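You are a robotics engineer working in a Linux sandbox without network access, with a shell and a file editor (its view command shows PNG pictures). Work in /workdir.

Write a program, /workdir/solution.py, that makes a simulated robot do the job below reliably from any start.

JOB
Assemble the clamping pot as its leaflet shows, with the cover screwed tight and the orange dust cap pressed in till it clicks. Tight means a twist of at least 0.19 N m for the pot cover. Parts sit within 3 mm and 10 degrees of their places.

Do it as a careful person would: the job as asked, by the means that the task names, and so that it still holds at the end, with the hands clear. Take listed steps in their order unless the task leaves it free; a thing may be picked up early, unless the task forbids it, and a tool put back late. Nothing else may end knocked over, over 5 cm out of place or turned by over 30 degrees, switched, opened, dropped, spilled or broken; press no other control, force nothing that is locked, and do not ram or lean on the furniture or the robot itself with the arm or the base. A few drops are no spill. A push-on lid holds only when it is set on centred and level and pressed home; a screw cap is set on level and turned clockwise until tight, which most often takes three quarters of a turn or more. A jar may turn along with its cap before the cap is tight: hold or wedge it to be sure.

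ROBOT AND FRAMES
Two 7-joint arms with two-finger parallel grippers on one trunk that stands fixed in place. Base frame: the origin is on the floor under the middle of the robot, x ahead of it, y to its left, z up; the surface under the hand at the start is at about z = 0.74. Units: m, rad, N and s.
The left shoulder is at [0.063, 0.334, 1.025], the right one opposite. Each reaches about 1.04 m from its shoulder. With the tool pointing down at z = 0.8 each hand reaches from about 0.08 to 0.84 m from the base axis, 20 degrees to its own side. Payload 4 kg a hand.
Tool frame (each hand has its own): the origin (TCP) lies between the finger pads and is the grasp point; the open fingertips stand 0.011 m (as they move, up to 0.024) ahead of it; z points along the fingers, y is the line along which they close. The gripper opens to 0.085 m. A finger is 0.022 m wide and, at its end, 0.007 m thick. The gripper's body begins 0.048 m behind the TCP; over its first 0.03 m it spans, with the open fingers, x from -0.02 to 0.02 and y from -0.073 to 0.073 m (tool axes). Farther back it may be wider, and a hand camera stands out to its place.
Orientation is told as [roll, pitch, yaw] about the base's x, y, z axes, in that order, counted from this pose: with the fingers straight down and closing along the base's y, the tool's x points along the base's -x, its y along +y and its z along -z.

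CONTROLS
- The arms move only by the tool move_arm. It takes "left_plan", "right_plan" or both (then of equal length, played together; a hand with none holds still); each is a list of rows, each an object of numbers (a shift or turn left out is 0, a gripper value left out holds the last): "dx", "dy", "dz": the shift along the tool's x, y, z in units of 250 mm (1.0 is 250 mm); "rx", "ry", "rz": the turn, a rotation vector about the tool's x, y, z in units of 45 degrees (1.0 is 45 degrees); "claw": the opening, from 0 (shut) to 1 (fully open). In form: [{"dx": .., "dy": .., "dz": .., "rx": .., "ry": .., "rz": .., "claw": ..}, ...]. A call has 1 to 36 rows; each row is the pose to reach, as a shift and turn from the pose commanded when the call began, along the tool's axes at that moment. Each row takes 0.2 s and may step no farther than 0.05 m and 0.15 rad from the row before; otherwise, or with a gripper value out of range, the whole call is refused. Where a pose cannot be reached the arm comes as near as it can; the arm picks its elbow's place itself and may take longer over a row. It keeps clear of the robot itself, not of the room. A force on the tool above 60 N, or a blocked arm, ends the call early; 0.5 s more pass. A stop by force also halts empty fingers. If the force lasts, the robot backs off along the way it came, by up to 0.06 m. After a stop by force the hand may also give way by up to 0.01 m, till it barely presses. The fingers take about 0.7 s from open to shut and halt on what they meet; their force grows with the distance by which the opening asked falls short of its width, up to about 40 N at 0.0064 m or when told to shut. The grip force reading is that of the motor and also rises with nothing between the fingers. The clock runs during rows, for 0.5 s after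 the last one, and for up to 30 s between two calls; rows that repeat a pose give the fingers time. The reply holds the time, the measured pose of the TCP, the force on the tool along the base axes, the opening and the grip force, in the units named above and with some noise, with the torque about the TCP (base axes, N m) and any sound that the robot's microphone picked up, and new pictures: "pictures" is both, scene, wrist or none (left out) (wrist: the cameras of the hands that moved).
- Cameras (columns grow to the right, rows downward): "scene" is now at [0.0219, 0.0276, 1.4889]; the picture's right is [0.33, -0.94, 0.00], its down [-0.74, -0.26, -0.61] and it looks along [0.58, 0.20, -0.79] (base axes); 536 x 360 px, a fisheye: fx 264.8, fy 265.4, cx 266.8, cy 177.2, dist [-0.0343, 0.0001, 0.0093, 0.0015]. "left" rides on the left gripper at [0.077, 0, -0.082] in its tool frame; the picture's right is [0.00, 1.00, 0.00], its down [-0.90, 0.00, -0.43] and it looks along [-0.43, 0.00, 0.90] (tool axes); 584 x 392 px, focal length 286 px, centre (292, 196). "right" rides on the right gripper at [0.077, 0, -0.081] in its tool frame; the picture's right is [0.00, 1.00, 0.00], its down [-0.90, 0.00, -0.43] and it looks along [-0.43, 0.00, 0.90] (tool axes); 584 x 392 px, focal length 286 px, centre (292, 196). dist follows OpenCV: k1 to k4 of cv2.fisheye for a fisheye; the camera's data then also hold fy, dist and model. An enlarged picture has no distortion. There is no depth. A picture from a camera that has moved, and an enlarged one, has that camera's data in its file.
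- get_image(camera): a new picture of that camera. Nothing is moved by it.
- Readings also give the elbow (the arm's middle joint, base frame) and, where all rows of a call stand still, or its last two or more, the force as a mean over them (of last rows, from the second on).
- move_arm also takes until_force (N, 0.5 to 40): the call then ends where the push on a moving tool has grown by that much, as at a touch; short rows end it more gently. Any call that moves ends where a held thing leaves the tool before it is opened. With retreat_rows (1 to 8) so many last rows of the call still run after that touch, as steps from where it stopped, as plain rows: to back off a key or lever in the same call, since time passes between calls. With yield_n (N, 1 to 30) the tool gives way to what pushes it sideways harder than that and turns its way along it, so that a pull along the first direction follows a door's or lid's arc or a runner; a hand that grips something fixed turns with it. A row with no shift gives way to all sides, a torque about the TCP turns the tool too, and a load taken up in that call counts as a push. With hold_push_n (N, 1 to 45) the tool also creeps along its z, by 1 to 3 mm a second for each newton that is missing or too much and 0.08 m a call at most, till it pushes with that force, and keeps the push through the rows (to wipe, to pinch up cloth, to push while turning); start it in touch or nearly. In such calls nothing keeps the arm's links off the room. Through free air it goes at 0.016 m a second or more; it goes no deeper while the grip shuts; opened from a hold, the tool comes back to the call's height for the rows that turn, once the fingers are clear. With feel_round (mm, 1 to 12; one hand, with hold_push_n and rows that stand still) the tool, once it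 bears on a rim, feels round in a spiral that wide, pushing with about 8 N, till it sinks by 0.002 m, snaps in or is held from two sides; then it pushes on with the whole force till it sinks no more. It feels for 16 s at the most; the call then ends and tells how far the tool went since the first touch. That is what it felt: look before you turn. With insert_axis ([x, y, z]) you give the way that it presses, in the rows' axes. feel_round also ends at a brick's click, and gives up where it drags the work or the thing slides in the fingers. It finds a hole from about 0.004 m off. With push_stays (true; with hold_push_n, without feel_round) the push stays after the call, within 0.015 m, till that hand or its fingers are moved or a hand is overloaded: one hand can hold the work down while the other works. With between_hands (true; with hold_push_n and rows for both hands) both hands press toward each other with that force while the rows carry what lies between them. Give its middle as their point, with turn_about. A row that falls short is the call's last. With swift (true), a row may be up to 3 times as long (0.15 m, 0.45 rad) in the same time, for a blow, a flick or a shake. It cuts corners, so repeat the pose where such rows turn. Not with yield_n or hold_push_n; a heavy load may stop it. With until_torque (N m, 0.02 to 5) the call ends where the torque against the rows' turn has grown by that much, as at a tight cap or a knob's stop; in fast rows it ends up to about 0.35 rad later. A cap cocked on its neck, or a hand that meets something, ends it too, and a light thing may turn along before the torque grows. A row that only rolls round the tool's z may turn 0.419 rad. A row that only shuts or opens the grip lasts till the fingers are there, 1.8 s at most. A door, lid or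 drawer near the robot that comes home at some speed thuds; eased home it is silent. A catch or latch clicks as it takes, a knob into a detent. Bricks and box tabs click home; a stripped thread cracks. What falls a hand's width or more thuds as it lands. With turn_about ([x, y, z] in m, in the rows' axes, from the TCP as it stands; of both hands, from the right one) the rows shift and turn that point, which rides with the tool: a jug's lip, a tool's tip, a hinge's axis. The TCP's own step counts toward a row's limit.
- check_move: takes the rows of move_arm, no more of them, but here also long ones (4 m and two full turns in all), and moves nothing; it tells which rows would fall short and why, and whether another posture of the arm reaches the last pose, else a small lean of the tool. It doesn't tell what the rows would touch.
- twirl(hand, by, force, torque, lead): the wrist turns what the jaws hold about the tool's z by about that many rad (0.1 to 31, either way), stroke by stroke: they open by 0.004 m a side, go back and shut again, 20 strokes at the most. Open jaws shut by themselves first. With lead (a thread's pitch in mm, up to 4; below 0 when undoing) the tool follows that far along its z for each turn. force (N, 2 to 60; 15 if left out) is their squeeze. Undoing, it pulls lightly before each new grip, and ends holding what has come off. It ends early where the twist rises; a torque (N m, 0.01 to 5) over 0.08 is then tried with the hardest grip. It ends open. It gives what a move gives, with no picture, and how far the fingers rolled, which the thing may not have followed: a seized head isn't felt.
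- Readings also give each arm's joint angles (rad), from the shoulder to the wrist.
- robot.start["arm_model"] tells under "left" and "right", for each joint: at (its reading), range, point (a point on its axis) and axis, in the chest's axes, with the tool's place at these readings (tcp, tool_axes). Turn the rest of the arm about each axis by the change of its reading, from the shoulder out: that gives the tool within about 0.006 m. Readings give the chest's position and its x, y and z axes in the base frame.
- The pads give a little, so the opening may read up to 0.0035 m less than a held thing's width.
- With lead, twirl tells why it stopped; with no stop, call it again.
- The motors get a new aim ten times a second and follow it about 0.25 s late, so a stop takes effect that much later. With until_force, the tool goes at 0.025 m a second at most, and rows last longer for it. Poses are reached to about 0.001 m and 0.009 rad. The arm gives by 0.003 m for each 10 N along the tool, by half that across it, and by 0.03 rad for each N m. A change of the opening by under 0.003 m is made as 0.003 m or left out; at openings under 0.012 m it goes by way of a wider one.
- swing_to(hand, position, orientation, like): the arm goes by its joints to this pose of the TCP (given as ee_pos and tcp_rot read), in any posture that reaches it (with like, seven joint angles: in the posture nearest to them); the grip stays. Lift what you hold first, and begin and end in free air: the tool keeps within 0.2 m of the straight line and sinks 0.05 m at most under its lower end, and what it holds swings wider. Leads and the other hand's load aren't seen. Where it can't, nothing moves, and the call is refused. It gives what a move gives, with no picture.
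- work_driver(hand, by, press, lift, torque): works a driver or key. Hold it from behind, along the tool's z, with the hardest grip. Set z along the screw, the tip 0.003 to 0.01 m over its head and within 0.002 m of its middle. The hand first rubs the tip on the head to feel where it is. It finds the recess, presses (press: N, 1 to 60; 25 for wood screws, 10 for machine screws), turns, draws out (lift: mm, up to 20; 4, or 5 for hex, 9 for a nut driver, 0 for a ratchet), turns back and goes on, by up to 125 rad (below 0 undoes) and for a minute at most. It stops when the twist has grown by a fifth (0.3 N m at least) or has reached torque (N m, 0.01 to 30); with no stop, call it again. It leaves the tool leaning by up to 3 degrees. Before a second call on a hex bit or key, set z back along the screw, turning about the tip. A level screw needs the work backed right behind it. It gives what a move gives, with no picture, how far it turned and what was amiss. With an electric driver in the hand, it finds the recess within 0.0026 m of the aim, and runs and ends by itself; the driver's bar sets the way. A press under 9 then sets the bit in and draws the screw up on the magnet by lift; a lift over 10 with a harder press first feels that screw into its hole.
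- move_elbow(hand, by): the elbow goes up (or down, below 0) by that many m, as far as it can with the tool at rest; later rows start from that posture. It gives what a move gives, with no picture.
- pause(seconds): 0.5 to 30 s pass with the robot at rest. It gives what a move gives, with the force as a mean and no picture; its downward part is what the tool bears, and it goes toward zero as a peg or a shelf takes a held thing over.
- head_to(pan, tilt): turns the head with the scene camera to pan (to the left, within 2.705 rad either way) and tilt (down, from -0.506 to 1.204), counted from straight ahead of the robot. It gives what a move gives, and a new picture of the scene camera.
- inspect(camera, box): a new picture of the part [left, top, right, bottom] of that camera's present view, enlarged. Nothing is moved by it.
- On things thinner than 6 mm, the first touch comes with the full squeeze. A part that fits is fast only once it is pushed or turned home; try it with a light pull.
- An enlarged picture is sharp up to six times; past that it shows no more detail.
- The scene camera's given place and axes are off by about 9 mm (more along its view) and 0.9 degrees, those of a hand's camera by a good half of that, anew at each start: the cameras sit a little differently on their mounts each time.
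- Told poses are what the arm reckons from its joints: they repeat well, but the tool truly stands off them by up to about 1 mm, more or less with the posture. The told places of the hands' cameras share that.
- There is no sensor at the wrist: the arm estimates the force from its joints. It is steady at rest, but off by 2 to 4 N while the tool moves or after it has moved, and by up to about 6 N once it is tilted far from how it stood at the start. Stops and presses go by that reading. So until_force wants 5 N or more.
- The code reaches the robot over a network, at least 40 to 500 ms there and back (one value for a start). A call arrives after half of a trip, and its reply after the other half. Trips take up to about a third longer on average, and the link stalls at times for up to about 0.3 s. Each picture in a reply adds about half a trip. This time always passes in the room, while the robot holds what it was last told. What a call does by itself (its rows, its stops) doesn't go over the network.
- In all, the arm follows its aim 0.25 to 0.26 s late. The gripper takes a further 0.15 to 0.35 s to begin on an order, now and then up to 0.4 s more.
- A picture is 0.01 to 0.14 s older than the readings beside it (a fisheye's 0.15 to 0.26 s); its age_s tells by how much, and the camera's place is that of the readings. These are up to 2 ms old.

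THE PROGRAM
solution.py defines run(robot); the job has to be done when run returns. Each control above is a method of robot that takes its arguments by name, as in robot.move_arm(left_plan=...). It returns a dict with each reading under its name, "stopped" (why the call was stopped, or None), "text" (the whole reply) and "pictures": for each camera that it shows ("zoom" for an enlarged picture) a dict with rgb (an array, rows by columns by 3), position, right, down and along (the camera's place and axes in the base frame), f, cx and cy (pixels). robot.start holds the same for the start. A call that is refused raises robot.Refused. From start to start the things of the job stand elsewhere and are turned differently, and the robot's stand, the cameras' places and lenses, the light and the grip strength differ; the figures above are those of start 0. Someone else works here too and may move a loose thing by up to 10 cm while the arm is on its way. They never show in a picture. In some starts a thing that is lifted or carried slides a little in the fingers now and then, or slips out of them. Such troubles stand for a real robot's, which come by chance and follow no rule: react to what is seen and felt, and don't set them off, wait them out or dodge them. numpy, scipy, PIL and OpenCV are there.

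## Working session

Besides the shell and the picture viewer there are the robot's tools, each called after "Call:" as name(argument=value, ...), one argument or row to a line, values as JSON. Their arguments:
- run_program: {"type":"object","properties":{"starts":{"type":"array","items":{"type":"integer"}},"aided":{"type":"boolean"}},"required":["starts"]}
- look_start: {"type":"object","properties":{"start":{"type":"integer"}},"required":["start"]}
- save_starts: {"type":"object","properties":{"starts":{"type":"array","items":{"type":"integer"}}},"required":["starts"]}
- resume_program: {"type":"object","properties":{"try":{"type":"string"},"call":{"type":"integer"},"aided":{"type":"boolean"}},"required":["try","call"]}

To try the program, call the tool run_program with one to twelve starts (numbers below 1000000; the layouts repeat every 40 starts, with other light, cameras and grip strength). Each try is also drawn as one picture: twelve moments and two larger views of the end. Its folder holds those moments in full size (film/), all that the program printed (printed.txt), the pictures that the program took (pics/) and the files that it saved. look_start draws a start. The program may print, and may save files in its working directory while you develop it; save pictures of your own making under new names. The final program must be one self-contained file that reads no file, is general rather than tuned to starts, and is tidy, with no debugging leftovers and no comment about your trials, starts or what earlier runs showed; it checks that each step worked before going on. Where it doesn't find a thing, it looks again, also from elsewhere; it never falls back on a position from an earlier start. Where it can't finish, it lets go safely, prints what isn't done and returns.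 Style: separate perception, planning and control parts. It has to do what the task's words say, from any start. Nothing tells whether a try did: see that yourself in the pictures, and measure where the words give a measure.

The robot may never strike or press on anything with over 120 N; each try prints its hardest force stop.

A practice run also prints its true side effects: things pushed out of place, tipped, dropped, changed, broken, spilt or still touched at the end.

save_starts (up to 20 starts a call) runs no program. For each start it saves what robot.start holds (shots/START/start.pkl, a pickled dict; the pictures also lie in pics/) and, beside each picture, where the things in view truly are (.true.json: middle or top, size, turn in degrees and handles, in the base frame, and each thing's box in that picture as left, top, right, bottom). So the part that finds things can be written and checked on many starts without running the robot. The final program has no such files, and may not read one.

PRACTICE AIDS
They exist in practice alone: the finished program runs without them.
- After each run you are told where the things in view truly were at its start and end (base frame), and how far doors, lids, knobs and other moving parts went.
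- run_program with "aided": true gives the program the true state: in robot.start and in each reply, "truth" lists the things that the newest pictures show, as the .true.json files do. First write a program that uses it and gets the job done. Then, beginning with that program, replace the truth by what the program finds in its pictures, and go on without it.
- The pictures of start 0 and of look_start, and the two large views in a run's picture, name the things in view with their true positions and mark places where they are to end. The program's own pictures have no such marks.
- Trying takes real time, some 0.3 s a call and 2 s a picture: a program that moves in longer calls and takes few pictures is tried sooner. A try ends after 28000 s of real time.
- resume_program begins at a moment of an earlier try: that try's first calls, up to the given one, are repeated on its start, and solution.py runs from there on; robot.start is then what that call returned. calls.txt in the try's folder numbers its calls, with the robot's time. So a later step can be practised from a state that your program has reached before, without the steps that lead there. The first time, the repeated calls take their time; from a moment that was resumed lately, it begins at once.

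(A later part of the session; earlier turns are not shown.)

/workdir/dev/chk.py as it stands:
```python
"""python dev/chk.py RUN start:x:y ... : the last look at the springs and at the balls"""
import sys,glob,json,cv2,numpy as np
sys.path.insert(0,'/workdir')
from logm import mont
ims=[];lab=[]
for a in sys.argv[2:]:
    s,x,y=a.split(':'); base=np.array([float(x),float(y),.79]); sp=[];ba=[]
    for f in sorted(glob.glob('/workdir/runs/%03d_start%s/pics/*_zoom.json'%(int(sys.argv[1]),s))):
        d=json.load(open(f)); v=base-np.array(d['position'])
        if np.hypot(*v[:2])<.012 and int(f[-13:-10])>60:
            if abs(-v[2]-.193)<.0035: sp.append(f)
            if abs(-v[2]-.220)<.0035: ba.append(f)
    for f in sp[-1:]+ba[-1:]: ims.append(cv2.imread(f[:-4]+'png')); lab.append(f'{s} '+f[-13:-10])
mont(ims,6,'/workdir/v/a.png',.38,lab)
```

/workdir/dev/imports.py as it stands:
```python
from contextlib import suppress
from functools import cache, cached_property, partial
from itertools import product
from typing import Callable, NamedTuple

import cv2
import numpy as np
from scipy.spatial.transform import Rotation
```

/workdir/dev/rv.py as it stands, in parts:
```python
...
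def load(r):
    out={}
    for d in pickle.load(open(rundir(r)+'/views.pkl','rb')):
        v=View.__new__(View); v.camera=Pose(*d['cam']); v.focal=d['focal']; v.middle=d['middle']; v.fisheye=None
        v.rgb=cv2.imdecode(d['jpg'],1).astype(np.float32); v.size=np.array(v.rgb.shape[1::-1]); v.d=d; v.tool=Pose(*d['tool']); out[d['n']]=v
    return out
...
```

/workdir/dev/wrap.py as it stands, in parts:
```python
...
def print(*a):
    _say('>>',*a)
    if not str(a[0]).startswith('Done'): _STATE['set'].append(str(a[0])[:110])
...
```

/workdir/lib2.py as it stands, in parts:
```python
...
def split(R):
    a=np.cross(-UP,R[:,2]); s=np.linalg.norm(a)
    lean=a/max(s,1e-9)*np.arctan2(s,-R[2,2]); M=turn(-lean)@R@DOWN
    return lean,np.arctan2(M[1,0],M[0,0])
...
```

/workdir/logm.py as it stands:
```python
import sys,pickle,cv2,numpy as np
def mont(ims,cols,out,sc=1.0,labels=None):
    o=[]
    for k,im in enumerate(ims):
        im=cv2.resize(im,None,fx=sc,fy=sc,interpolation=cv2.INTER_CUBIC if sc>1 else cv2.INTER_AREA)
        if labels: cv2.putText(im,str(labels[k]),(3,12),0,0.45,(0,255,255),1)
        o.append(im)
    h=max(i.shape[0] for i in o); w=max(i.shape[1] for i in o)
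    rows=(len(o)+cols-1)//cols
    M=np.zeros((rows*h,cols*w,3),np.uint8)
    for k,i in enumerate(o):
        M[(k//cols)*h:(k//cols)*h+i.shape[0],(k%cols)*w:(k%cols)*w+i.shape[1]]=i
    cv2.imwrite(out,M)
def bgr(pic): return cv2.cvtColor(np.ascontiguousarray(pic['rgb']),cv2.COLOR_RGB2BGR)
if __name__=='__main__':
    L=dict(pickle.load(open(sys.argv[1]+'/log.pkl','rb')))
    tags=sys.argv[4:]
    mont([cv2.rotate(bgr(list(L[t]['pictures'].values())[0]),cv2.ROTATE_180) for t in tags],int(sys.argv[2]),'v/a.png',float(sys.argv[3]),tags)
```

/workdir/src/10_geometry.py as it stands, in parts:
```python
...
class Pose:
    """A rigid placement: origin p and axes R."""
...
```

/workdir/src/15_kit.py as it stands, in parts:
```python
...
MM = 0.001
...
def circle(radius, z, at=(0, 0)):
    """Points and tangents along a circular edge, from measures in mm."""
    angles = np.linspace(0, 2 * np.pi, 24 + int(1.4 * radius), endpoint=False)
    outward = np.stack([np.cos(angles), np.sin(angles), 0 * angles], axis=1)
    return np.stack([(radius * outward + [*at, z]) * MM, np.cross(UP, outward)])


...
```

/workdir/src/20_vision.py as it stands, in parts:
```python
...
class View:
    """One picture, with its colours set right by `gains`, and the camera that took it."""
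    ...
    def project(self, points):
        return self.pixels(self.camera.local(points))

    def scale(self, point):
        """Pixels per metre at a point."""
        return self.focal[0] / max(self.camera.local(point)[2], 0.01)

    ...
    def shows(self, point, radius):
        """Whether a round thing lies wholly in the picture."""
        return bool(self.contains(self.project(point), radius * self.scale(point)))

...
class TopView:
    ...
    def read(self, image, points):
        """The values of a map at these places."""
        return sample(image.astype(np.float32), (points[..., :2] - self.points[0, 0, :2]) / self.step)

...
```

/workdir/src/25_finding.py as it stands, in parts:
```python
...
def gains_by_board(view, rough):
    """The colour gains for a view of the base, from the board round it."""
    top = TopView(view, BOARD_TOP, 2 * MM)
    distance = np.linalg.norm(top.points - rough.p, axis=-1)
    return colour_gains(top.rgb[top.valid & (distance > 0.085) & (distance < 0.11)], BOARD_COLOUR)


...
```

```bash
cd /workdir && cat src/25_finding.py
```

```text
# ======================================================================================
# Perception: finding the board and the parts
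# ======================================================================================


def find_board(view):
    """The rough pose of the base, from the blue board in a picture of the head camera."""
    top = TopView(view, BOARD_TOP, 4 * MM, bounds=((0.1, -1.0), (1.3, 1.0)))
    blue = (has_colour(top.rgb, BLUE) & top.valid).astype(np.uint8)
    outline = largest_patch(top, cv2.morphologyEx(blue, cv2.MORPH_OPEN, np.ones((3, 3))))
    if outline is None:
        return None
    middle, sides, degrees = cv2.minAreaRect(outline)
    if not np.allclose(sorted(sides), 2 * np.array(BOARD_SLAB.half), atol=0.04):
        return None
    axes = turn(UP * wrap(np.radians(degrees + 90 * (sides[0] > sides[1])), np.pi))
    return Pose([*middle, BOARD_TOP] - axes @ [*BOARD_SLAB.at, 0], axes)


def find_leaflet(view, base):
    """Steps that cover the leaflet, which leans back behind the board, in the base's axes."""
    top = TopView(view, TABLE_TOP, 4 * MM, bounds=(base.p[:2] + (0.08, -0.6), base.p[:2] + (0.3, 0.3)))
    paper = (has_colour(top.rgb, GREY) & top.valid & (top.rgb.min(-1) > 110)).astype(np.uint8)
    outline = largest_patch(top, cv2.morphologyEx(paper, cv2.MORPH_CLOSE, np.ones((5, 5))))
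    if outline is None or np.ptp(outline[:, 1]) < 0.15:
        return []
    foremost = [(outline[outline[:, 1] == y, 0].min(), y, 0.0) for y in np.unique(outline[:, 1])]
    front = base.local(foremost)

    def on_line(yaw):
        beyond = front @ heading(yaw)
        return front[abs(beyond - np.median(beyond)) < 5 * MM]

    yaw = max(np.arange(-0.6, 0.6, 0.02), key=lambda yaw: len(on_line(yaw)))
    foot = on_line(yaw) @ turn(UP * yaw)
    half = 0.05, LEAFLET_WIDTH - np.ptp(foot[:, 1]) / 2
    middle = np.array([foot[:, 0].mean() + half[0], foot[:, 1].min() + np.ptp(foot[:, 1]) / 2, 0])
    return [
        Prism(0.0, LEAFLET_HEIGHT * (k + 1) / 5, 0.0, half, (turn(UP * yaw) @ (middle + [0.024 * k, 0, 0]))[:2], yaw)
        for k in range(5)
    ]


def largest_patch(top, mask):
    """The outline (x, y) of the largest patch of a mask, or None."""
    outlines = cv2.findContours(mask, cv2.RETR_EXTERNAL, cv2.CHAIN_APPROX_NONE)[0]
    if not outlines:
        return None
    columns, rows = max(outlines, key=cv2.contourArea)[:, 0].T
    return top.points[rows, columns, :2].astype(np.float32)


def gains_by_board(view, rough):
    """The colour gains for a view of the base, from the board round it."""
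    top = TopView(view, BOARD_TOP, 2 * MM)
    distance = np.linalg.norm(top.points - rough.p, axis=-1)
    return colour_gains(top.rgb[top.valid & (distance > 0.085) & (distance < 0.11)], BOARD_COLOUR)


def find_base(view, rough):
    """The pose of the base as one close view shows it, or None."""
    top = TopView(view, BOARD_TOP + 22 * MM, MM)
    score = top.ring_likeness([32 * MM], 1.2 * MM) * top.mean(has_colour(top.rgb, GREY), 35 * MM, 50 * MM)
    bosses = [view.along_ray(point, point[2] + depth * MM)
              for point, depth in product(top.peaks(score, 0.25, 0.03, most=2), (0, -12, 12))]
    spread = [5 * MM, 5 * MM, 0.01, 0.015, 0.015, 0.05]
    fits = [fit_pose([view], BASE, Pose(boss - UP * 22 * MM, rough.R), spread, 4 * MM) for boss in bosses]
    pose, quality = max(fits, key=lambda fit: fit[1], default=(None, 0))
    return pose if quality > 0.6 else None


def calibrate(views, poses):
    """Finds how a hand's camera sits askew on its mount, from views of the base taken all round.

    `poses` are the poses of the base that the single views show. Returns the correction of
    the camera, the pose of the base, and the share of its edges that the views then confirm.
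    """
    guess = Pose(np.mean([pose.p for pose in poses], axis=0), turn(UP * poses[0].yaw)).at_height(BOARD_TOP)
    spread = [5 * MM, 5 * MM, 0.01, 0.01, 0.01, 0.01, 0.03, 0.03, 0.1]

    def unpack(values):
        return Pose(values[:3], turn(values[3:6])), guess @ Pose([*values[6:8], 0], turn(UP * values[8]))

    def misses(values):
        skew, base = unpack(values)
        return np.concatenate([found.misses((found.view.camera @ skew).inverse() @ base) for found in matches])

    values = np.zeros(9)
    for reach, tolerance in [(0.5, 20), (0.5, 2), (2, 0.7), (1, 0.3), (0.5, 0.2)]:
        matches = [match(view, BASE, pose, reach * MM) for view, pose in zip(views, poses)]
        values = solve(misses, values, spread, tolerance * MM)
        skew, base = unpack(values)
        if tolerance < 10:
            poses = [view.camera @ (view.camera @ skew).inverse() @ base for view in views]
    return skew, base, np.mean([agreement(view, BASE, pose) for view, pose in zip(views, poses)])


class Sighting:
    """A part, and where it was last seen or put."""

    def __init__(self, part, pose, quality=1.0):
        self.part, self.pose, self.quality = part, pose, quality

    def solids(self):
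        return [prism.placed(self.pose) for prism in self.part.body]

    @property
    def lies(self):
        return self.part in FALLEN_TILTS and self.pose.tilt > np.pi / 4


class Bench:
    """What is known about the work place: its fixed things, the loose parts and the fitted ones.

    `clutter` stands for foreign things round the part in work, `misses` for grips that came to nothing,
    `blanks` for places where a close look didn't bear out a sighting.
    """

    def __init__(self, base, walls):
        self.base, self.walls = base, walls
        self.loose, self.fitted, self.clutter, self.misses, self.blanks = [], [], [], [], []

    def with_moved(self, seen, there):
        """The bench as it would be with one loose part elsewhere."""
        bench = Bench(self.base, self.walls)
        bench.loose, bench.fitted = [other for other in self.loose if other is not seen] + [there], self.fitted
        return bench

    def riders(self, seen):
        """The loose parts that lie on a disc, except balls that are in the cage's pockets already."""
        pockets = [seen.pose @ seat for seat in BALL_SEATS] if seen.part is CAGE else []
        return [
            other for other in self.loose
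            if other is not seen and not seen.part.small and gap(other.pose.p, seen.pose.p) < seen.part.radius
            and not (other.part is BALL and any(sits_in(other, pocket) for pocket in pockets))
        ]

    def neighbours(self, seen):
        """The loose parts that may be in the way of a grip on a part, nearest first."""
        room = {other: gap(other.pose.p, seen.pose.p) - other.part.radius - seen.part.radius for other in self.loose}
        return sorted((other for other in self.loose if other is not seen and room[other] < 0.025), key=room.get)

    def misses_like(self, tool):
        """How many grips with the tool at about this pose came to nothing."""
        return sum(gap(tool.p, miss.p) < 0.02 and abs(tool.R[:, 1] @ miss.R[:, 1]) > 0.8 for miss in self.misses)

    def blanks_at(self, point):
        """How many close looks at about this place didn't bear out a sighting."""
        return sum(gap(point, blank) < 5 * MM for blank in self.blanks)

    def remove(self, seen):
        """Forgets a loose part that is taken away, with all that it carries."""
        self.loose = [other for other in self.loose if gap(other.pose.p, seen.pose.p) > 0.9 * seen.part.radius]

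    def note_fitted(self, seen, seat):
        """Counts a loose part as fitted, level in its seat."""
        axes = turn(UP * seen.pose.yaw) if seen.part is CAGE else seat.R
        self.loose.remove(seen)
        self.fitted.append(Sighting(seen.part, Pose(seen.pose.p, axes).at_height(seat.p[2])))

    def solids(self, without=None, clutter=True):
        fixed = placed(BOARD.body + BASE.body + self.walls, self.base) + (self.clutter if clutter else [])
        return fixed + [prism for seen in self.loose + self.fitted if seen is not without for prism in seen.solids()]

    def support(self, points, part):
        """The height of the surface that would bear a part with its middle over these points."""
        discs = [seen for seen in self.loose + self.fitted if not seen.part.small and seen.part is not part]
        bearers = [(BOARD, self.base), (BASE, self.base)] + [(seen.part, seen.pose) for seen in discs if part.small]
        level = np.full(np.shape(points)[:-1], TABLE_TOP)
        for shape, pose in bearers:
            tops = [np.where(solid.aside(points) < 0, solid.high, 0) for solid in placed(shape.body, pose)]
            surface = np.max(tops, axis=0)
            for hollow in placed(shape.hollows, pose) if part.small else []:
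                surface = np.where(hollow.aside(points) < -3.5 * MM, hollow.low, surface)
            level = np.maximum(level, surface)
        return level

    def resting(self, view, point, part, axes=np.eye(3), above=0.0):
        """The pose of a part at rest whose middle, or a point `above` it, is seen at `point`."""
        levels = np.arange(TABLE_TOP + 0.1, TABLE_TOP - 2 * MM, -MM)
        ray = np.array([view.along_ray(point, z) for z in levels + part.stance(axes) + above])
        first = np.argmax(self.support(ray, part) > levels - 0.5 * MM)
        return Pose(ray[first] - UP * above, axes)

    def update(self, view, level=BOARD_TOP):
        """Replaces what was known about the loose parts in a view by what it shows."""
        former = [seen for seen in self.loose if view.shows(seen.pose.p, seen.part.radius + 0.012)]
        self.loose, shown = [seen for seen in self.loose if seen not in former], []
        for finder in (partial(find_discs, former=former), find_springs, find_balls):
            for seen in finder(view, self, level):
                refuted = seen.quality < 0.7 and self.blanks_at(seen.pose.p) > 1
                if refuted or any(same_thing(view, seen, other) for other in shown):
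                    continue
                shown.append(seen)
                if not any(other.part is seen.part and same_thing(view, seen, other) for other in self.fitted):
                    self.loose = [other for other in self.loose if not same_thing(view, seen, other)] + [seen]
        return [seen for seen in shown if seen in self.loose]


def placed(prisms, pose):
    return [prism.placed(pose) for prism in prisms]


def same_thing(view, seen, other):
    """Whether two sightings are alike in size and lie on one line of sight."""
    smaller, larger = sorted((seen.part.radius, other.part.radius))
    apart = gap(view.along_ray(seen.pose.p, other.pose.p[2]), other.pose.p)
    return larger < 1.5 * smaller and apart < 1.4 * smaller


# For each disc: the height of its face, the circles on it, its colour, where that shows (mm), and the least fit.
DISC_LOOKS = {
    CAGE: (5.5, [28.4, 12], BRASS, (13, 27), 0.6),
    PISTON: (2.5, [28.4], GREY, (13, 26), 0.75),
    COVER: (35, [25, 10.2], GREY, (12, 23), 0.6),
    CAP: (0, [15], ORANGE, (0, 12), 0.6),
}


def find_discs(view, bench, level, former=()):
    """Finds the cage, the piston, the cover and the dust cap by their round edges.

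    One that leans is also looked for as `former` sightings have it.
    """
    found = find_fallen_cap(view, bench, level)
    for part, (face, radii, colour, band, least) in DISC_LOOKS.items():
        top = TopView(view, level + part.half_height + face * MM, 0.8 * MM)
        tinted = top.mean(has_colour(top.rgb, colour), *np.multiply(band, MM)) > (0.15 if part is CAGE else 0.7)
        score = top.ring_likeness(np.multiply(radii, MM), 1.5 * MM) * tinted
        guesses = [Pose(point - UP * face * MM, cage_axes(top, point) if part is CAGE else None)
                   for point in top.peaks(score, 0.2, part.radius, most=3)]
        for guess in guesses + [seen.pose for seen in former if seen.part is part and 0.1 < seen.pose.tilt < 0.7]:
            pose, quality = fit_leaning([view], part, guess, [6 * MM, 6 * MM, 8 * MM], 4 * MM)
            if quality > least and view.shows(pose.p, part.radius / 2):
                found.append(Sighting(part, pose, quality))
    return sorted(found, key=lambda seen: (seen.part is not CAGE, -seen.quality))


def cage_axes(top, middle):
    """How the cage with its middle here is turned, by where its three pockets are."""
    pockets = top.ring_likeness([6.8 * MM], MM)
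    turns = [turn(UP * yaw) for yaw in np.arange(0, 2 * np.pi / 3, 0.04)]
    places = np.array([[middle + axes @ seat.p for seat in BALL_SEATS] for axes in turns])
    return turns[np.argmax(top.read(pockets, places).sum(1))]


CAP_ATTITUDES = [np.eye(3)] + [tipped(tilt, k * np.pi / 15) for tilt, k in product(FALLEN_TILTS[CAP], range(30))]


def find_fallen_cap(view, bench, level):
    """Finds the dust cap lying on its side, by the shape of an orange patch and then by its edges."""
    top, orange = TopView(view, level + 14 * MM, MM), has_colour(view.rgb, ORANGE)
    for point in top.peaks(top.mean(has_colour(top.rgb, ORANGE), 0, 17 * MM), 0.45, 0.03, most=1):
        spread = [MM, MM, MM, 0.05, 0.05, 0.1]
        pose, quality, overlap = fit_patch(view, bench, CAP, orange, point, CAP_ATTITUDES, 6, spread)
        seen = Sighting(CAP, pose, quality)
        if seen.lies and quality > 0.4 and overlap > 0.8 and view.shows(pose.p, CAP.radius):
            return [seen]
    return []


SPRING_ATTITUDES = [np.eye(3)] + [tipped(np.pi / 2, k * np.pi / 12) for k in range(12)]
LEANING_ATTITUDES = [tipped(tilt, k * np.pi / 8) for tilt, k in product((0.5, 0.75, 1.0, 1.25), range(16))]


def find_springs(view, bench, level):
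    """Finds the springs, standing, lying or leaning, by the shape of the yellow patches."""
    _, labels = cv2.connectedComponents(view.yellow)
    cut_off = np.r_[labels[0], labels[-1], labels[:, 0], labels[:, -1]]
    yellow = view.yellow & ~np.isin(labels, cut_off)
    for seen in bench.loose + bench.fitted:
        if seen.part is CAGE:
            yellow[view.silhouette(seen.pose.apply(CAGE.surface), MM) > 0] = 0
    found = []
    for _ in range(10):
        _, labels, stats, middles = cv2.connectedComponentsWithStats(yellow)
        if len(stats) < 2:
            break
        patch = 1 + np.argmax(stats[1:, cv2.CC_STAT_AREA])
        point = view.ground_point(middles[patch], level + 0.01)
        if stats[patch, cv2.CC_STAT_AREA] < (6 * MM * view.scale(point)) ** 2:
            break
        fit_among = partial(fit_patch, view, bench, SPRING, yellow, point)
        pose, quality, overlap = fit_among(SPRING_ATTITUDES, 1, [3 * MM, 3 * MM, MM, 0.03, 0.03, 0.2])
        if quality < 0.55 and gap(view.camera.p, point) < 0.06:
            leaning = fit_among(LEANING_ATTITUDES, 6, [2 * MM, 2 * MM, MM, 0.15, 0.15, 0.2])
            if leaning[0].tilt > 0.4 and leaning[1] > quality + 0.3:
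                pose, quality, overlap = leaning
        if overlap + quality > 0.6:
            found.append(Sighting(SPRING, pose, quality))
            yellow[view.silhouette(pose.apply(SPRING.surface), MM) > 0] = 0
        else:
            yellow[labels == patch] = 0
    return found


def centre_on_head(view, pose):
    """Places a standing spring by its head alone, as the shade of a pocket hides its foot."""
    return fit_pose([view], SPRING_HEAD, pose, [3 * MM, 3 * MM, 0, 0, 0, 0], 2.5 * MM)[0]


def fit_patch(view, bench, part, mask, point, attitudes, most, spread):
    """Fits a part to the patch of a mask at a point, from the attitudes that cover it best.

    Returns the pose, the quality of the fit and the overlap with the patch.
    """
    guesses = [slide(view, bench, part, mask, bench.resting(view, point, part, axes)) for axes in attitudes]
    guesses = sorted(guesses, key=lambda pair: -pair[1])[:most]
    fits = [(*fit_pose([view], part, guess, spread, 1.5 * MM), overlap) for guess, overlap in guesses]
    return max(fits, key=lambda fit: fit[1] + 2 * fit[2])


def slide(view, bench, part, mask, pose):
    """Slides a part's silhouette to where it best covers a mask; returns pose and overlap."""
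    body, halo = (np.max([view.silhouette(pose.apply(rims), by) for rims in part.rims], axis=0) for by in (0, 2 * MM))
    bore = part is SPRING and np.logical_and(*(view.silhouette(pose.apply(circle(3.5, z)[0]), 0) for z in (-11, 11)))
    middle, reach = tuple(np.round(view.project(pose.p))), int((part.radius + 0.01) * view.scale(pose.p))
    pattern = cv2.getRectSubPix(np.float32(2.0 * body - halo - 2.0 * bore), (2 * reach + 1,) * 2, middle)
    window = cv2.getRectSubPix(np.float32(mask), (4 * reach + 1,) * 2, middle)
    _, overlap, _, corner = cv2.minMaxLoc(cv2.matchTemplate(window, pattern, cv2.TM_CCORR))
    point = view.ground_point(view.project(pose.p) + corner - reach, pose.p[2])
    return bench.resting(view, point, part, pose.R), overlap / max(np.sum(pattern > 0), 1)


def find_balls(view, bench, level):
    """Finds the balls: a glint in the middle of a grey, round patch."""
    top = TopView(view, level + BALL.radius, 0.5 * MM)
    whiteness = top.rgb.min(-1)
    glint = top.mean(whiteness, 0, 1.1 * MM)
    around = cv2.dilate(glint, np.uint8(abs(abs(top.spots(4 * MM)) - 3.9 * MM) < 0.3 * MM))
    rounded = cv2.dilate(top.ring_likeness([4.6 * MM, 6 * MM], 0.5 * MM), np.ones((7, 7))) > 0.33
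    grey = (top.mean(has_colour(top.rgb, GREY), 1.5 * MM, 3.2 * MM) > 0.85) & (glint > 120)
    pins = bench.base.apply(np.c_[PINS, [11.4, 11.4]] * MM)
    found = []
    for point in top.peaks((glint - around) / (glint + 30) * rounded * grey, 0.17, 8 * MM):
        if all(gap(view.along_ray(point, pin[2]), pin) > 4 * MM for pin in pins):
            guess = bench.resting(view, point, BALL)
            pose, quality = fit_pose([view], BALL, guess, [2 * MM, 2 * MM, 0, 0, 0, 0], 1.5 * MM)
            if quality > 0.35:
                found.append(Sighting(BALL, bench.resting(view, pose.p, BALL), quality))
    return found


def centre_ball(view, middle, along, across):
    """Shifts a ball by up to two vectors, either way, to where its contour shows best; returns place and contrast."""
    steps = np.linspace(-1, 1, 33)
    places = np.array([middle + a * along + b * across for a, b in product(steps, steps)])
    facing = circle(1, 0)[0] @ turn(arc_between(UP, unit(view.camera.p - middle))).T
    inner, outer = (sample(view.bright, view.project(places[:, None] + radius * facing)) for radius in (5.4, 6.5))
    contrast = np.tanh(np.linalg.norm(inner - outer, axis=-1) / 30).mean(1)
    return places[contrast.argmax()], float(contrast.max())


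def find_tucked_ball(view, bench, point):
    """Finds a ball in the shade near a point, in a view from low down: a grey glint in a dark disc."""
    size = view.scale(point) * MM
    tones = cv2.GaussianBlur(view.bright, (0, 0), 1.2 * size)
    whiteness = tones.min(-1)
    peaks = (whiteness == cv2.dilate(whiteness, np.ones((int(6 * size),) * 2))) & (np.ptp(tones, axis=-1) < 22)
    ring, found = circle(8.5, 0)[:1, :, :2] / MM * size, []
    for row, column in np.argwhere(peaks):
        glint = whiteness[row, column] - np.percentile(sample(whiteness, ring + [column, row]), 80)
        middle = view.ground_point([column, row], TABLE_TOP + BALL.radius)
        if glint > 20 and gap(middle, point) < 0.09:
            ahead = heading(bearing(middle - view.camera.p))
            middle, contrast = centre_ball(view, middle, 10 * MM * ahead, 4 * MM * cross(UP, ahead))
            if contrast > 0.55 and bench.support(middle, BALL) == TABLE_TOP and view.shows(middle, BALL.radius):
                found.append(Sighting(BALL, Pose(middle), contrast))
    return max(found, key=lambda seen: seen.quality, default=None)


def find_clutter(view, bench, seen):
    """Boxes that fence off the red and the bright grey things on the table round a part."""
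    bounds = seen.pose.p[:2] - seen.part.radius - 0.04, seen.pose.p[:2] + seen.part.radius + 0.04
    top = TopView(view, TABLE_TOP + 12 * MM, MM, bounds)
    foreign = top.valid & (has_colour(top.rgb, RED) | has_colour(top.rgb, GREY) & (top.rgb.min(-1) > 130))
    for solid in bench.solids(clutter=False):
        foreign &= solid.aside(top.points) > 3 * MM
    points, boxes = top.points[cv2.morphologyEx(np.uint8(foreign), cv2.MORPH_OPEN, np.ones((4, 4))) > 0], []
    while len(points) and len(boxes) < 5:
        nearest = points[np.argmin(np.linalg.norm((points - seen.pose.p)[:, :2], axis=1))]
        away = bearing(nearest - seen.pose.p)
        middle = nearest + 0.01 * heading(away)
        boxes.append(Prism(TABLE_TOP, TABLE_TOP + 22 * MM, 0.0, (0.01, 0.015), middle[:2], away))
        points = points[boxes[-1].aside(points) > 2 * MM]
    return boxes


def measure(from_above, close_up, bench, seen):
    """Refines a sighting from two directions. A part that is all but level on its support is made so."""
    part, views = seen.part, [from_above, close_up]
    spread = [3 * MM, 3 * MM, 4 * MM]
    if part.small:
        tilt = 0.15 if part is SPRING else 0.0
        pose, _ = fit_pose(views, part, seen.pose, [*spread, tilt, tilt, 0.1], 2.5 * MM)
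    else:
        pose, _ = fit_leaning(views, part, seen.pose, spread, 2.5 * MM)
    axis = -pose.axis if pose.axis[2] < 0 else pose.axis
    level = unit(axis * [1, 1, 0]) if seen.lies else UP
    flat = Pose(pose.p, turn(arc_between(axis, level)) @ pose.R)
    flat = flat.at_height(float(bench.support(pose.p, part)) + part.stance(flat.R))
    if np.linalg.norm(axis - level) < (0.12 if part.small else 0.07) and abs(flat.p[2] - pose.p[2]) < 3 * MM:
        pose, _ = fit_pose(views, part, flat, [2 * MM, 2 * MM, 0, 0, 0, 0.1], MM)
    near, quality = fit_pose([close_up], part, pose, [MM, MM, 0, 0, 0, 0], MM)
    return Sighting(part, Pose((pose.p + near.p) / 2, pose.R), quality)


def measure_in_hand(view, part, tool, held):
    """Where a part sits in the fingers, given where it was gripped; also returns the fit's quality."""
    gripped = tool @ held
    if part is BALL:
        middle, contrast = centre_ball(view, gripped.p, 5 * MM * tool.R[:, 0], 2.5 * MM * tool.R[:, 1])
        return Pose(tool.local(middle), held.R), contrast

    def best_fit(guesses, spread, reach):
        fits = [fit_pose([view], part, guess, spread, reach, tool.R) for guess in guesses]
        return max(fits, key=lambda fit: fit[1] - 20 * np.linalg.norm(fit[0].p - gripped.p))

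    beside = [gripped.shifted(tool.R[:, :2] @ corner * 1.2 * MM) for corner in CORNERS]
    pose, quality = best_fit([gripped] + beside, [0.7 * MM, 0.7 * MM, 0.1 * MM, 0, 0, 0], 1.5 * MM)
    if quality < 0.75:
        sunk = [Pose(gripped.p - UP * depth * MM, turn(tilt * tool.R[:, 1]) @ gripped.R)
                for depth, tilt in product((0, 4, 8), (0, 0.3, -0.3))]
        slid, better = best_fit(sunk, [1.2 * MM, 1.2 * MM, 4 * MM, 0, 0.15, 0], 3 * MM)
        if better > quality + 0.2:
            pose, quality = slid, better
    return tool.inverse() @ pose, quality


def height_over(view, part, seat):
    """How high a part stands over its seat, from a slanting view; None if it isn't seen there."""
    spread = [0.3 * MM, 0.3 * MM, 4 * MM, 0.05, 0.05, 0]
    fits = [fit_pose([view], part, seat.raised(by * MM), spread, 2.5 * MM) for by in (0, 4)]
    pose, quality = max(fits, key=lambda fit: fit[1])
    return pose.p[2] - seat.p[2] if quality > 0.4 else None


def between_pads(held):
    """A pose in the tool's axes as the closing pads leave it: centred and square between them."""
    square = turn(arc_between(held.axis, unit(held.axis * [1, 0, 1])))
    return Pose(held.p * [1, 0, 1], square @ held.R)


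def sits_in(seen, seat):
    """Whether a part seen from above is in a seat."""
    askew = abs(wrap(seen.pose.yaw - seat.yaw, 2 * np.pi / 3)) if seen.part is CAGE else 0.0
    return gap(seen.pose.p, seat.p) < 2.6 * MM and seen.pose.tilt < 0.12 and askew < 0.14
```

```bash
cd /workdir && python dev/chk.py 087 392:0.6:-0.08 396:0.55:-0.13 401:0.65:-0.18; cat dev/t_cov.py; cat runs/087_start394/printed.txt; ls runs/087_start394/pics | tail -60
```

```text
exec(open('/workdir/dev/rv.py').read().split("if __name__")[0])
import json
D='runs/079_start326/pics/'; base=Pose([.65,.02,.748])
def get(f,g=1.0):
    d=json.load(open(f[:-3]+'json')); d['rgb']=cv2.imread(f)[...,::-1]; return View(d,g)
F=sorted(glob.glob(D+'*_zoom.png')); g=gains_by_board(get(F[0]),base); print('gains',g)
for f in F:
    v=get(f,g)
    if int(f[-12:-9])<250 or not v.shows(np.array([.455,-.107,.81]),.02) or int(f[-12:-9])>330: continue
    part=COVER; face,radii,colour,band,least=DISC_LOOKS[part]; level=BOARD_TOP
    top=TopView(v,level+part.half_height+face*MM,.8*MM)
    t=top.mean(has_colour(top.rgb,colour),*np.multiply(band,MM)); sc=top.ring_likeness(np.multiply(radii,MM),1.5*MM)
    out=[]
    for p in top.peaks(sc,.05,part.radius,most=1):
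        rd=lambda im:float(top.read(im,p[None,None])[0,0])
        pose,q=fit_leaning([v],part,Pose(p-UP*face*MM),[6*MM,6*MM,8*MM],4*MM)
        out.append('at %s ring %.2f (%s) tint %.2f -> q %.2f tilt %.2f z %.3f'%(p[:2].round(3),rd(sc),[round(rd(top.ring_likeness([r*MM],1.5*MM)),2) for r in radii],rd(t),q,pose.tilt,pose.p[2]))
    print(f[-12:-9],v.camera.p.round(3),*out)
Done: find the base on its board.
Done: put the four springs into the base.
Done: put the piston on the post.
Done: put the cage on the piston.
Not done: put the three balls into the cage; screw the cover tight; press the dust cap in (no loose ball is to be found).
201_zoom.json
201_zoom.png
203_zoom.json
203_zoom.png
214_zoom.json
214_zoom.png
222_zoom.json
222_zoom.png
227_zoom.json
227_zoom.png
229_zoom.json
229_zoom.png
238_zoom.json
238_zoom.png
246_zoom.json
246_zoom.png
249_zoom.json
249_zoom.png
251_zoom.json
251_zoom.png
262_zoom.json
262_zoom.png
268_zoom.json
268_zoom.png
270_zoom.json
270_zoom.png
272_zoom.json
272_zoom.png
274_zoom.json
274_zoom.png
279_zoom.json
279_zoom.png
281_zoom.json
281_zoom.png
283_zoom.json
283_zoom.png
285_zoom.json
285_zoom.png
288_zoom.json
288_zoom.png
290_zoom.json
290_zoom.png
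294_zoom.json
294_zoom.png
296_zoom.json
296_zoom.png
298_zoom.json
298_zoom.png
301_zoom.json
301_zoom.png
303_zoom.json
303_zoom.png
308_zoom.json
308_zoom.png
312_zoom.json
312_zoom.png
314_zoom.json
314_zoom.png
316_zoom.json
316_zoom.png
```

View /workdir/v/a.png

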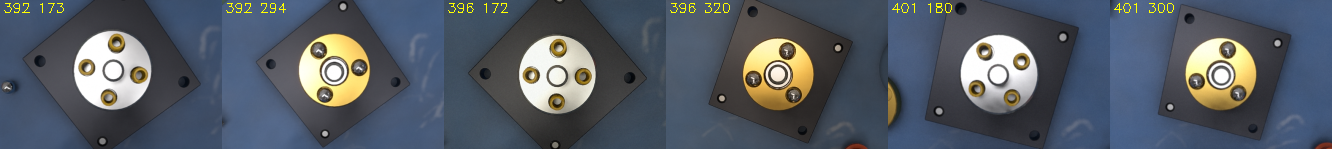

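```bash
cd /workdir && cat > dev/t_ball394.py <<'EOF'
exec(open('/workdir/dev/rv.py').read().split("if __name__")[0])
import json
D='runs/087_start394/pics/'; base=Pose([.65,-.08,.748])
def get(f,g=1.0):
    d=json.load(open(f[:-3]+'json')); d['rgb']=cv2.imread(f)[...,::-1]; return View(d,g)
F=sorted(glob.glob(D+'*_zoom.png'))
ball=np.array([.696,.402,.746])
tiles=[]
for f in F:
    v=get(f)
    if v.shows(ball,.006):
        px=v.project(ball); print(f[-12:-9],v.camera.p.round(3),px.round(),v.rgb.shape, round(v.scale(ball)*MM,2))
        im=cv2.imread(f); cv2.circle(im,tuple(int(x) for x in px),22,(0,255,0),1); cv2.putText(im,f[-12:-9],(5,20),0,.6,(0,255,255),2); tiles.append(im)
h=max(t.shape[0] for t in tiles); 
cv2.imwrite('v/a.png',np.hstack([np.pad(t,((0,h-t.shape[0]),(0,0),(0,0))) for t in tiles[:3]]))
EOF
python dev/t_ball394.py; grep -n "head_to\|inspect" runs/087_start394/calls.txt | tail -30 | cut -c1-150; ls runs/087_start394
```

```text
285 [0.7   0.317 1.098] [163. 193.] (392, 584, 3) 1.45
164:164 339.1 s inspect
166:166 342.7 s inspect
176:176 360.5 s inspect
184:184 374.0 s inspect
188:188 386.8 s inspect
190:190 390.6 s inspect
198:198 404.4 s inspect
206:206 418.7 s inspect
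208:208 424.0 s inspect
210:210 428.5 s inspect
220:220 447.0 s inspect
226:226 458.5 s inspect
228:228 462.3 s inspect
230:230 466.2 s inspect
232:232 470.4 s inspect
236:236 481.9 s inspect
238:238 485.5 s inspect
240:240 488.8 s inspect
242:242 492.6 s inspect
244:244 496.6 s inspect
246:246 500.3 s inspect
250:250 510.4 s inspect
252:252 515.2 s inspect
254:254 519.6 s inspect
256:256 526.9 s inspect
258:258 530.5 s inspect
263:263 546.4 s inspect
266:266 555.9 s inspect
268:268 559.7 s inspect
270:270 564.1 s inspect
calls.txt
film
film.png
pics
printed.txt
solution.py
```

View /workdir/v/a.png

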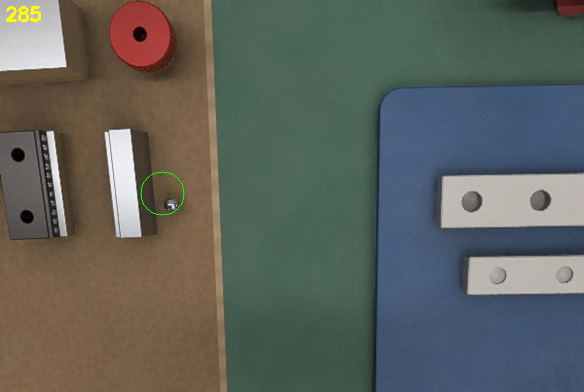

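```bash
cd /workdir && cat >> dev/t_ball394.py <<'EOF'
print([f[-12:-9] for f in F[:14]])
# gains of the left arm: first picture of its calibration
for f in F[:14]:
    v=get(f); print(f[-12:-9], v.camera.p.round(3), gains_by_board(v,base).round(3) if v.shows(base.p,.1) else None)
EOF
python dev/t_ball394.py; cat src/20_vision.py
```

```text
285 [0.7   0.317 1.098] [163. 193.] (392, 584, 3) 1.45
['007', '010', '013', '016', '019', '022', '025', '027', '030', '036', '038', '041', '044', '047']
007 [ 0.634 -0.082  1.048] [0.997 1.    1.001]
010 [ 0.634 -0.082  1.05 ] None
013 [ 0.652 -0.079  0.97 ] None
016 [ 0.658 -0.16   0.94 ] None
019 [ 0.725 -0.047  0.932] None
022 [ 0.596 -0.017  0.94 ] None
025 [ 0.713 -0.281  1.098] None
027 [ 0.54  -0.281  1.098] None
030 [ 0.621 -0.081  1.099] [0.989 1.    1.007]
036 [ 0.65  -0.081  1.051] [0.992 1.    1.   ]
038 [ 0.651 -0.082  1.05 ] [0.985 1.    1.006]
041 [ 0.641 -0.084  0.97 ] None
044 [ 0.567 -0.123  0.939] None
047 [ 0.697 -0.123  0.936] None
# ======================================================================================
# Perception: pictures, and fitting shapes to them
# ======================================================================================


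class View:
    """One picture, with its colours set right by `gains`, and the camera that took it."""

    def __init__(self, picture, gains=1.0):
        axes = np.array([picture["right"], picture["down"], picture["along"]]).T
        self.camera = Pose(picture["position"], Rotation.from_matrix(axes).as_matrix())
        self.focal = np.array([picture["f"], picture.get("fy", picture["f"])])
        self.middle = np.array([picture["cx"], picture["cy"]]) - 0.5
        self.fisheye = picture.get("dist") if picture.get("model") == "fisheye" else None
        self.rgb = cv2.GaussianBlur(np.minimum(picture["rgb"] * gains, 255).astype(np.float32), (0, 0), 0.7)
        self.size = np.array(self.rgb.shape[1::-1])

    def pixels(self, seen):
        """Pixels of points given in the camera's own axes."""
        flat = seen[..., :2] / np.maximum(seen[..., 2:], 1e-3)
        if self.fisheye is not None:
            spread = np.linalg.norm(flat, axis=-1, keepdims=True) + 1e-9
            angle = np.arctan(spread)
            flat = flat / spread * angle * np.polyval([*self.fisheye[::-1], 1], angle**2)
        return flat * self.focal + self.middle

    def project(self, points):
        return self.pixels(self.camera.local(points))

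    def scale(self, point):
        """Pixels per metre at a point."""
        return self.focal[0] / max(self.camera.local(point)[2], 0.01)

    def contains(self, pixels, margin=0.0):
        return np.all((pixels > margin) & (pixels < self.size - 1 - margin), axis=-1)

    def shows(self, point, radius):
        """Whether a round thing lies wholly in the picture."""
        return bool(self.contains(self.project(point), radius * self.scale(point)))

    @cached_property
    def bright(self):
        """The picture with its dark tones spread out."""
        return 16 * np.sqrt(self.rgb + 2)

    @cached_property
    def yellow(self):
        return has_colour(self.rgb, YELLOW).astype(np.uint8)

    def silhouette(self, points, margin):
        """A mask of the convex hull of some points, grown by a margin."""
        hull = cv2.convexHull(np.round(self.project(points)).astype(np.int32))
        mask = cv2.fillConvexPoly(np.zeros(self.size[::-1], np.uint8), hull, 1)
        return cv2.polylines(mask, [hull], True, 1, 1 + int(2 * margin * self.scale(points[0])))

    def along_ray(self, point, z):
        """The point at height z that is seen at the same pixel."""
        ray = point - self.camera.p
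        return self.camera.p + ray * (z - self.camera.p[2]) / ray[2]

    def ground_point(self, pixel, z):
        flat = (np.asarray(pixel) - self.middle) / self.focal
        return self.along_ray(self.camera.apply([*flat, 1.0]), z)


def sample(image, pixels):
    return cv2.remap(image, pixels.astype(np.float32), None, cv2.INTER_LINEAR, None, cv2.BORDER_REPLICATE)


def tints(rgb):
    """How much redder, and how much bluer, than green the pixels are (log ratios)."""
    red, green, blue = np.moveaxis(np.log(rgb + 10), -1, 0)
    return red - green, blue - green


def has_colour(rgb, colour):
    (least_red, most_red), (least_blue, most_blue) = colour
    red, blue = tints(rgb)
    return (red > least_red) & (red < most_red) & (blue > least_blue) & (blue < most_blue)


def colour_gains(rgb, true_colour=(1.0, 1.0, 1.0)):
    """The gains that undo a camera's colour cast, from pixels that mostly have a known colour."""
    lit = rgb[rgb[..., 1] > 30].astype(float)
    return true_colour / np.median(lit / lit[:, 1:2], axis=0) if len(lit) else np.ones(3)


BOARD_COLOUR = (0.77, 1.0, 1.34)
# Colours as ranges of the two tints.
YELLOW = (-0.08, 0.42), (-9, -0.42)
BRASS = (-0.1, 0.42), (-9, -0.1)
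ORANGE = (0.45, 1.0), (-0.7, -0.1)
RED = (0.35, 9), (-0.3, 0.3)
BLUE = (-9, -0.12), (0.14, 9)
GREY = (-0.15, 0.15), (-0.14, 0.16)


class TopView:
    """A view redrawn as a map of a level plane, with x to the right and y downward."""

    def __init__(self, view, z, step, bounds=None):
        if bounds is None:
            corners = [view.ground_point(view.size * (corner + 1) / 2, z)[:2] for corner in CORNERS]
            corners = np.clip(corners, view.camera.p[:2] - 0.45, view.camera.p[:2] + 0.45)
            bounds = corners.min(0), corners.max(0)
        x, y = np.meshgrid(*(np.arange(low, high, step) for low, high in zip(*bounds)))
        self.step, self.points = step, np.stack([x, y, np.full_like(x, z)], axis=-1)
        pixels = view.project(self.points)
        self.valid = view.contains(pixels)
        self.rgb = sample(view.rgb, pixels)

    def read(self, image, points):
        """The values of a map at these places."""
        return sample(image.astype(np.float32), (points[..., :2] - self.points[0, 0, :2]) / self.step)

    def spots(self, radius):
        """Offsets (m, as complex numbers) of the pixels round a place."""
        reach = int(radius / self.step) + 2
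        line = np.arange(-reach, reach + 1) * self.step
        return line + 1j * line[:, None]

    def mean(self, image, inner, outer):
        """For each place, the mean of a map between two distances from it."""
        distance = abs(self.spots(outer))
        band = (distance >= inner) & (distance <= outer)
        return cv2.filter2D(image.astype(np.float32), -1, band / band.sum())

    def ring_likeness(self, radii, blur):
        """For each place, how much of circles with these radii lies on edges (0 to 1)."""
        tones = cv2.GaussianBlur(self.rgb, (0, 0), 0.8)
        slope = cv2.Sobel(tones, -1, 1, 0) + 1j * cv2.Sobel(tones, -1, 0, 1)
        field = (slope**2).sum(-1) * self.valid
        size = cv2.GaussianBlur(abs(field), (0, 0), blur / self.step) + 40.0**2
        spots = self.spots(max(radii))
        band = sum(np.exp(-((abs(spots) - radius) / self.step) ** 2) for radius in radii)
        rings = band / band.sum() * np.exp(2j * np.angle(spots))
        return sum(
            cv2.filter2D(cv2.GaussianBlur(part(field), (0, 0), blur / self.step) / size, -1, part(rings))
            for part in (np.real, np.imag)
        )

    def peaks(self, score, least, spacing, most=6):
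        """The highest places of a score, best first, no two closer than `spacing`."""
        score, found = np.where(self.valid, score, 0).astype(np.float32), []
        while len(found) < most and score.max() > least:
            row, column = np.unravel_index(score.argmax(), score.shape)
            found.append(self.points[row, column])
            cv2.circle(score, (int(column), int(row)), int(spacing / self.step), 0, -1)
        return found


class Match(NamedTuple):
    """Edge points of a shape, and where a view shows them."""

    view: View
    points: np.ndarray
    pixels: np.ndarray
    normals: np.ndarray
    expected: int

    def misses(self, seen):
        """Distances (m) of the points from their edges, for a pose in the camera's axes."""
        points = seen.apply(self.points)
        across = ((self.view.pixels(points) - self.pixels) * self.normals).sum(1)
        return across * points[:, 2] / self.view.focal[0]


def match_edges(view, shape, pose, reach):
    """Looks for an edge within `reach` of each visible edge point of the shape."""
    points, tangents = shape.outline(pose, view.camera.p)
    shown = view.contains(view.project(pose.apply(points)), 3)
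    points, tangents = points[shown], tangents[shown]
    if not len(points):
        return Match(view, points, np.zeros((0, 2)), np.zeros((0, 2)), 0)
    pixels = view.project(pose.apply(points))
    along = unit(view.project(pose.apply(points + 1e-4 * tangents)) - pixels)
    normals = along @ [[0, 1], [-1, 0]]
    reach = max(reach * view.scale(pose.p), 1.5)
    offsets = np.arange(-reach - 1, reach + 1.01, 0.5)
    lines = pixels[:, None] + offsets[:, None] * normals[:, None]
    profile = np.mean([sample(view.rgb, lines + k * along[:, None]) for k in (-1.5, 0, 1.5)], axis=0)
    steep = np.linalg.norm(profile[:, 2:] - profile[:, :-2], axis=2)
    before, here, after, offsets = steep[:, :-2], steep[:, 1:-1], steep[:, 2:], offsets[2:-2]
    merit = np.sqrt(here) * ((here >= before) & (here >= after) & (here > 2.5))
    best = np.arange(len(points)), np.argmax(merit * np.exp(-0.5 * (offsets / reach) ** 2), axis=1)
    bend = np.minimum(before[best] - 2 * here[best] + after[best], -1e-6)
    shift = offsets[best[1]] + 0.25 * (before[best] - after[best]) / bend
    found = merit[best] > 0
    return Match(view, points[found], (pixels + shift[:, None] * normals)[found], normals[found], len(points))


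def match_hull(view, shape, pose, reach):
    """Compares how far a shape, and the yellow within `reach` of it, extend in each direction."""
    points, normals = shape.edges[0], circle(8, 0)[1, :, :2]
    pixels = view.project(pose.apply(points))
    margin = reach + 2 / view.scale(pose.p)
    blob = cv2.findNonZero(view.yellow & view.silhouette(pose.apply(points), margin))
    if blob is None:
        return Match(view, points[:0], normals[:0], normals[:0], len(normals))
    hull = cv2.convexHull(blob)[:, 0]
    farthest = np.argmax(pixels @ normals.T, axis=0)
    seen = hull[np.argmax(hull @ normals.T, axis=0)]
    beyond = ((seen - pixels[farthest]) * normals).sum(1) / view.scale(pose.p)
    found = (beyond < reach + 0.7 / view.scale(pose.p)) & (beyond > -2 * reach) & view.contains(seen, 1)
    return Match(view, points[farthest][found], seen[found], normals[found], len(normals))


def match(view, shape, pose, reach):
    return (match_hull if shape in (SPRING, SPRING_HEAD) else match_edges)(view, shape, pose, reach)


def solve(misses, values, spread, tolerance, rounds=3):
    """Robust least squares; each value is drawn towards zero as its `spread` allows."""
    for _ in range(rounds):
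        now = misses(values)
        slopes = np.array([misses(values + 1e-6 * step) - now for step in np.eye(len(values))]) / 1e-6
        weighted = slopes * 0.1 / (tolerance**2 + now**2) / (1 + (now / tolerance / 2) ** 2)
        pull = 1 / np.square(spread)
        values = values - np.linalg.solve(weighted @ slopes.T + np.diag(pull), weighted @ now + pull * values)
    return values


def fit_pose(views, shape, guess, spread, reach, axes=np.eye(3)):
    """Moves a shape from a guessed pose until its edges lie on those in the views.

    `spread` tells how unsure the guess is, along and about the given axes. Returns the
    pose and the share of its edges that the worst view confirms.
    """

    def moved(values):
        return Pose(guess.p + axes @ values[:3], turn(axes @ values[3:]) @ guess.R)

    def misses(values):
        pose = moved(values)
        return np.concatenate([found.misses(found.view.camera.inverse() @ pose) for found in matches])

    values = np.zeros(6)
    for within in np.geomspace(reach, 0.5 * MM, 7):
        matches = [match(view, shape, moved(values), within) for view in views]
        values = solve(misses, values, np.add(spread, 1e-6), within / 3, rounds=2)
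    return moved(values), min(agreement(view, shape, moved(values)) for view in views)


def fit_leaning(views, part, guess, spread, reach):
    """Fits a disc that may lean on something. Of equally good fits, the one nearest the guess wins."""

    def fit_from(pose, tilt=0.15):
        return fit_pose(views, part, pose, [*spread, tilt, tilt, 0.1], reach)

    fits = [fit_from(guess, 0), fit_from(guess)]
    if 0.2 < max(quality for _, quality in fits) < 0.8:
        pivot = Pose(part.edges[0].mean(0))
        middle = fits[0][0].apply(pivot.p)
        fits += [fit_from(Pose(middle, tipped(0.3, k * np.pi / 3) @ guess.R) @ pivot.inverse()) for k in range(6)]
        fits.append(fit_from(max(fits, key=lambda fit: fit[1])[0]))
    return max(fits, key=lambda fit: fit[1] - 0.3 * np.linalg.norm(fit[0].axis - guess.axis))


def agreement(view, shape, pose):
    """The share of a shape's edges that the view shows where they should be."""
    found = match(view, shape, pose, 0.5 * MM)
    tolerance = (0.4 if shape is SPRING else 0.2) * MM + 0.5 / view.scale(pose.p)
    return np.sum(abs(found.misses(view.camera.inverse() @ pose)) < tolerance) / max(found.expected, 30)
```

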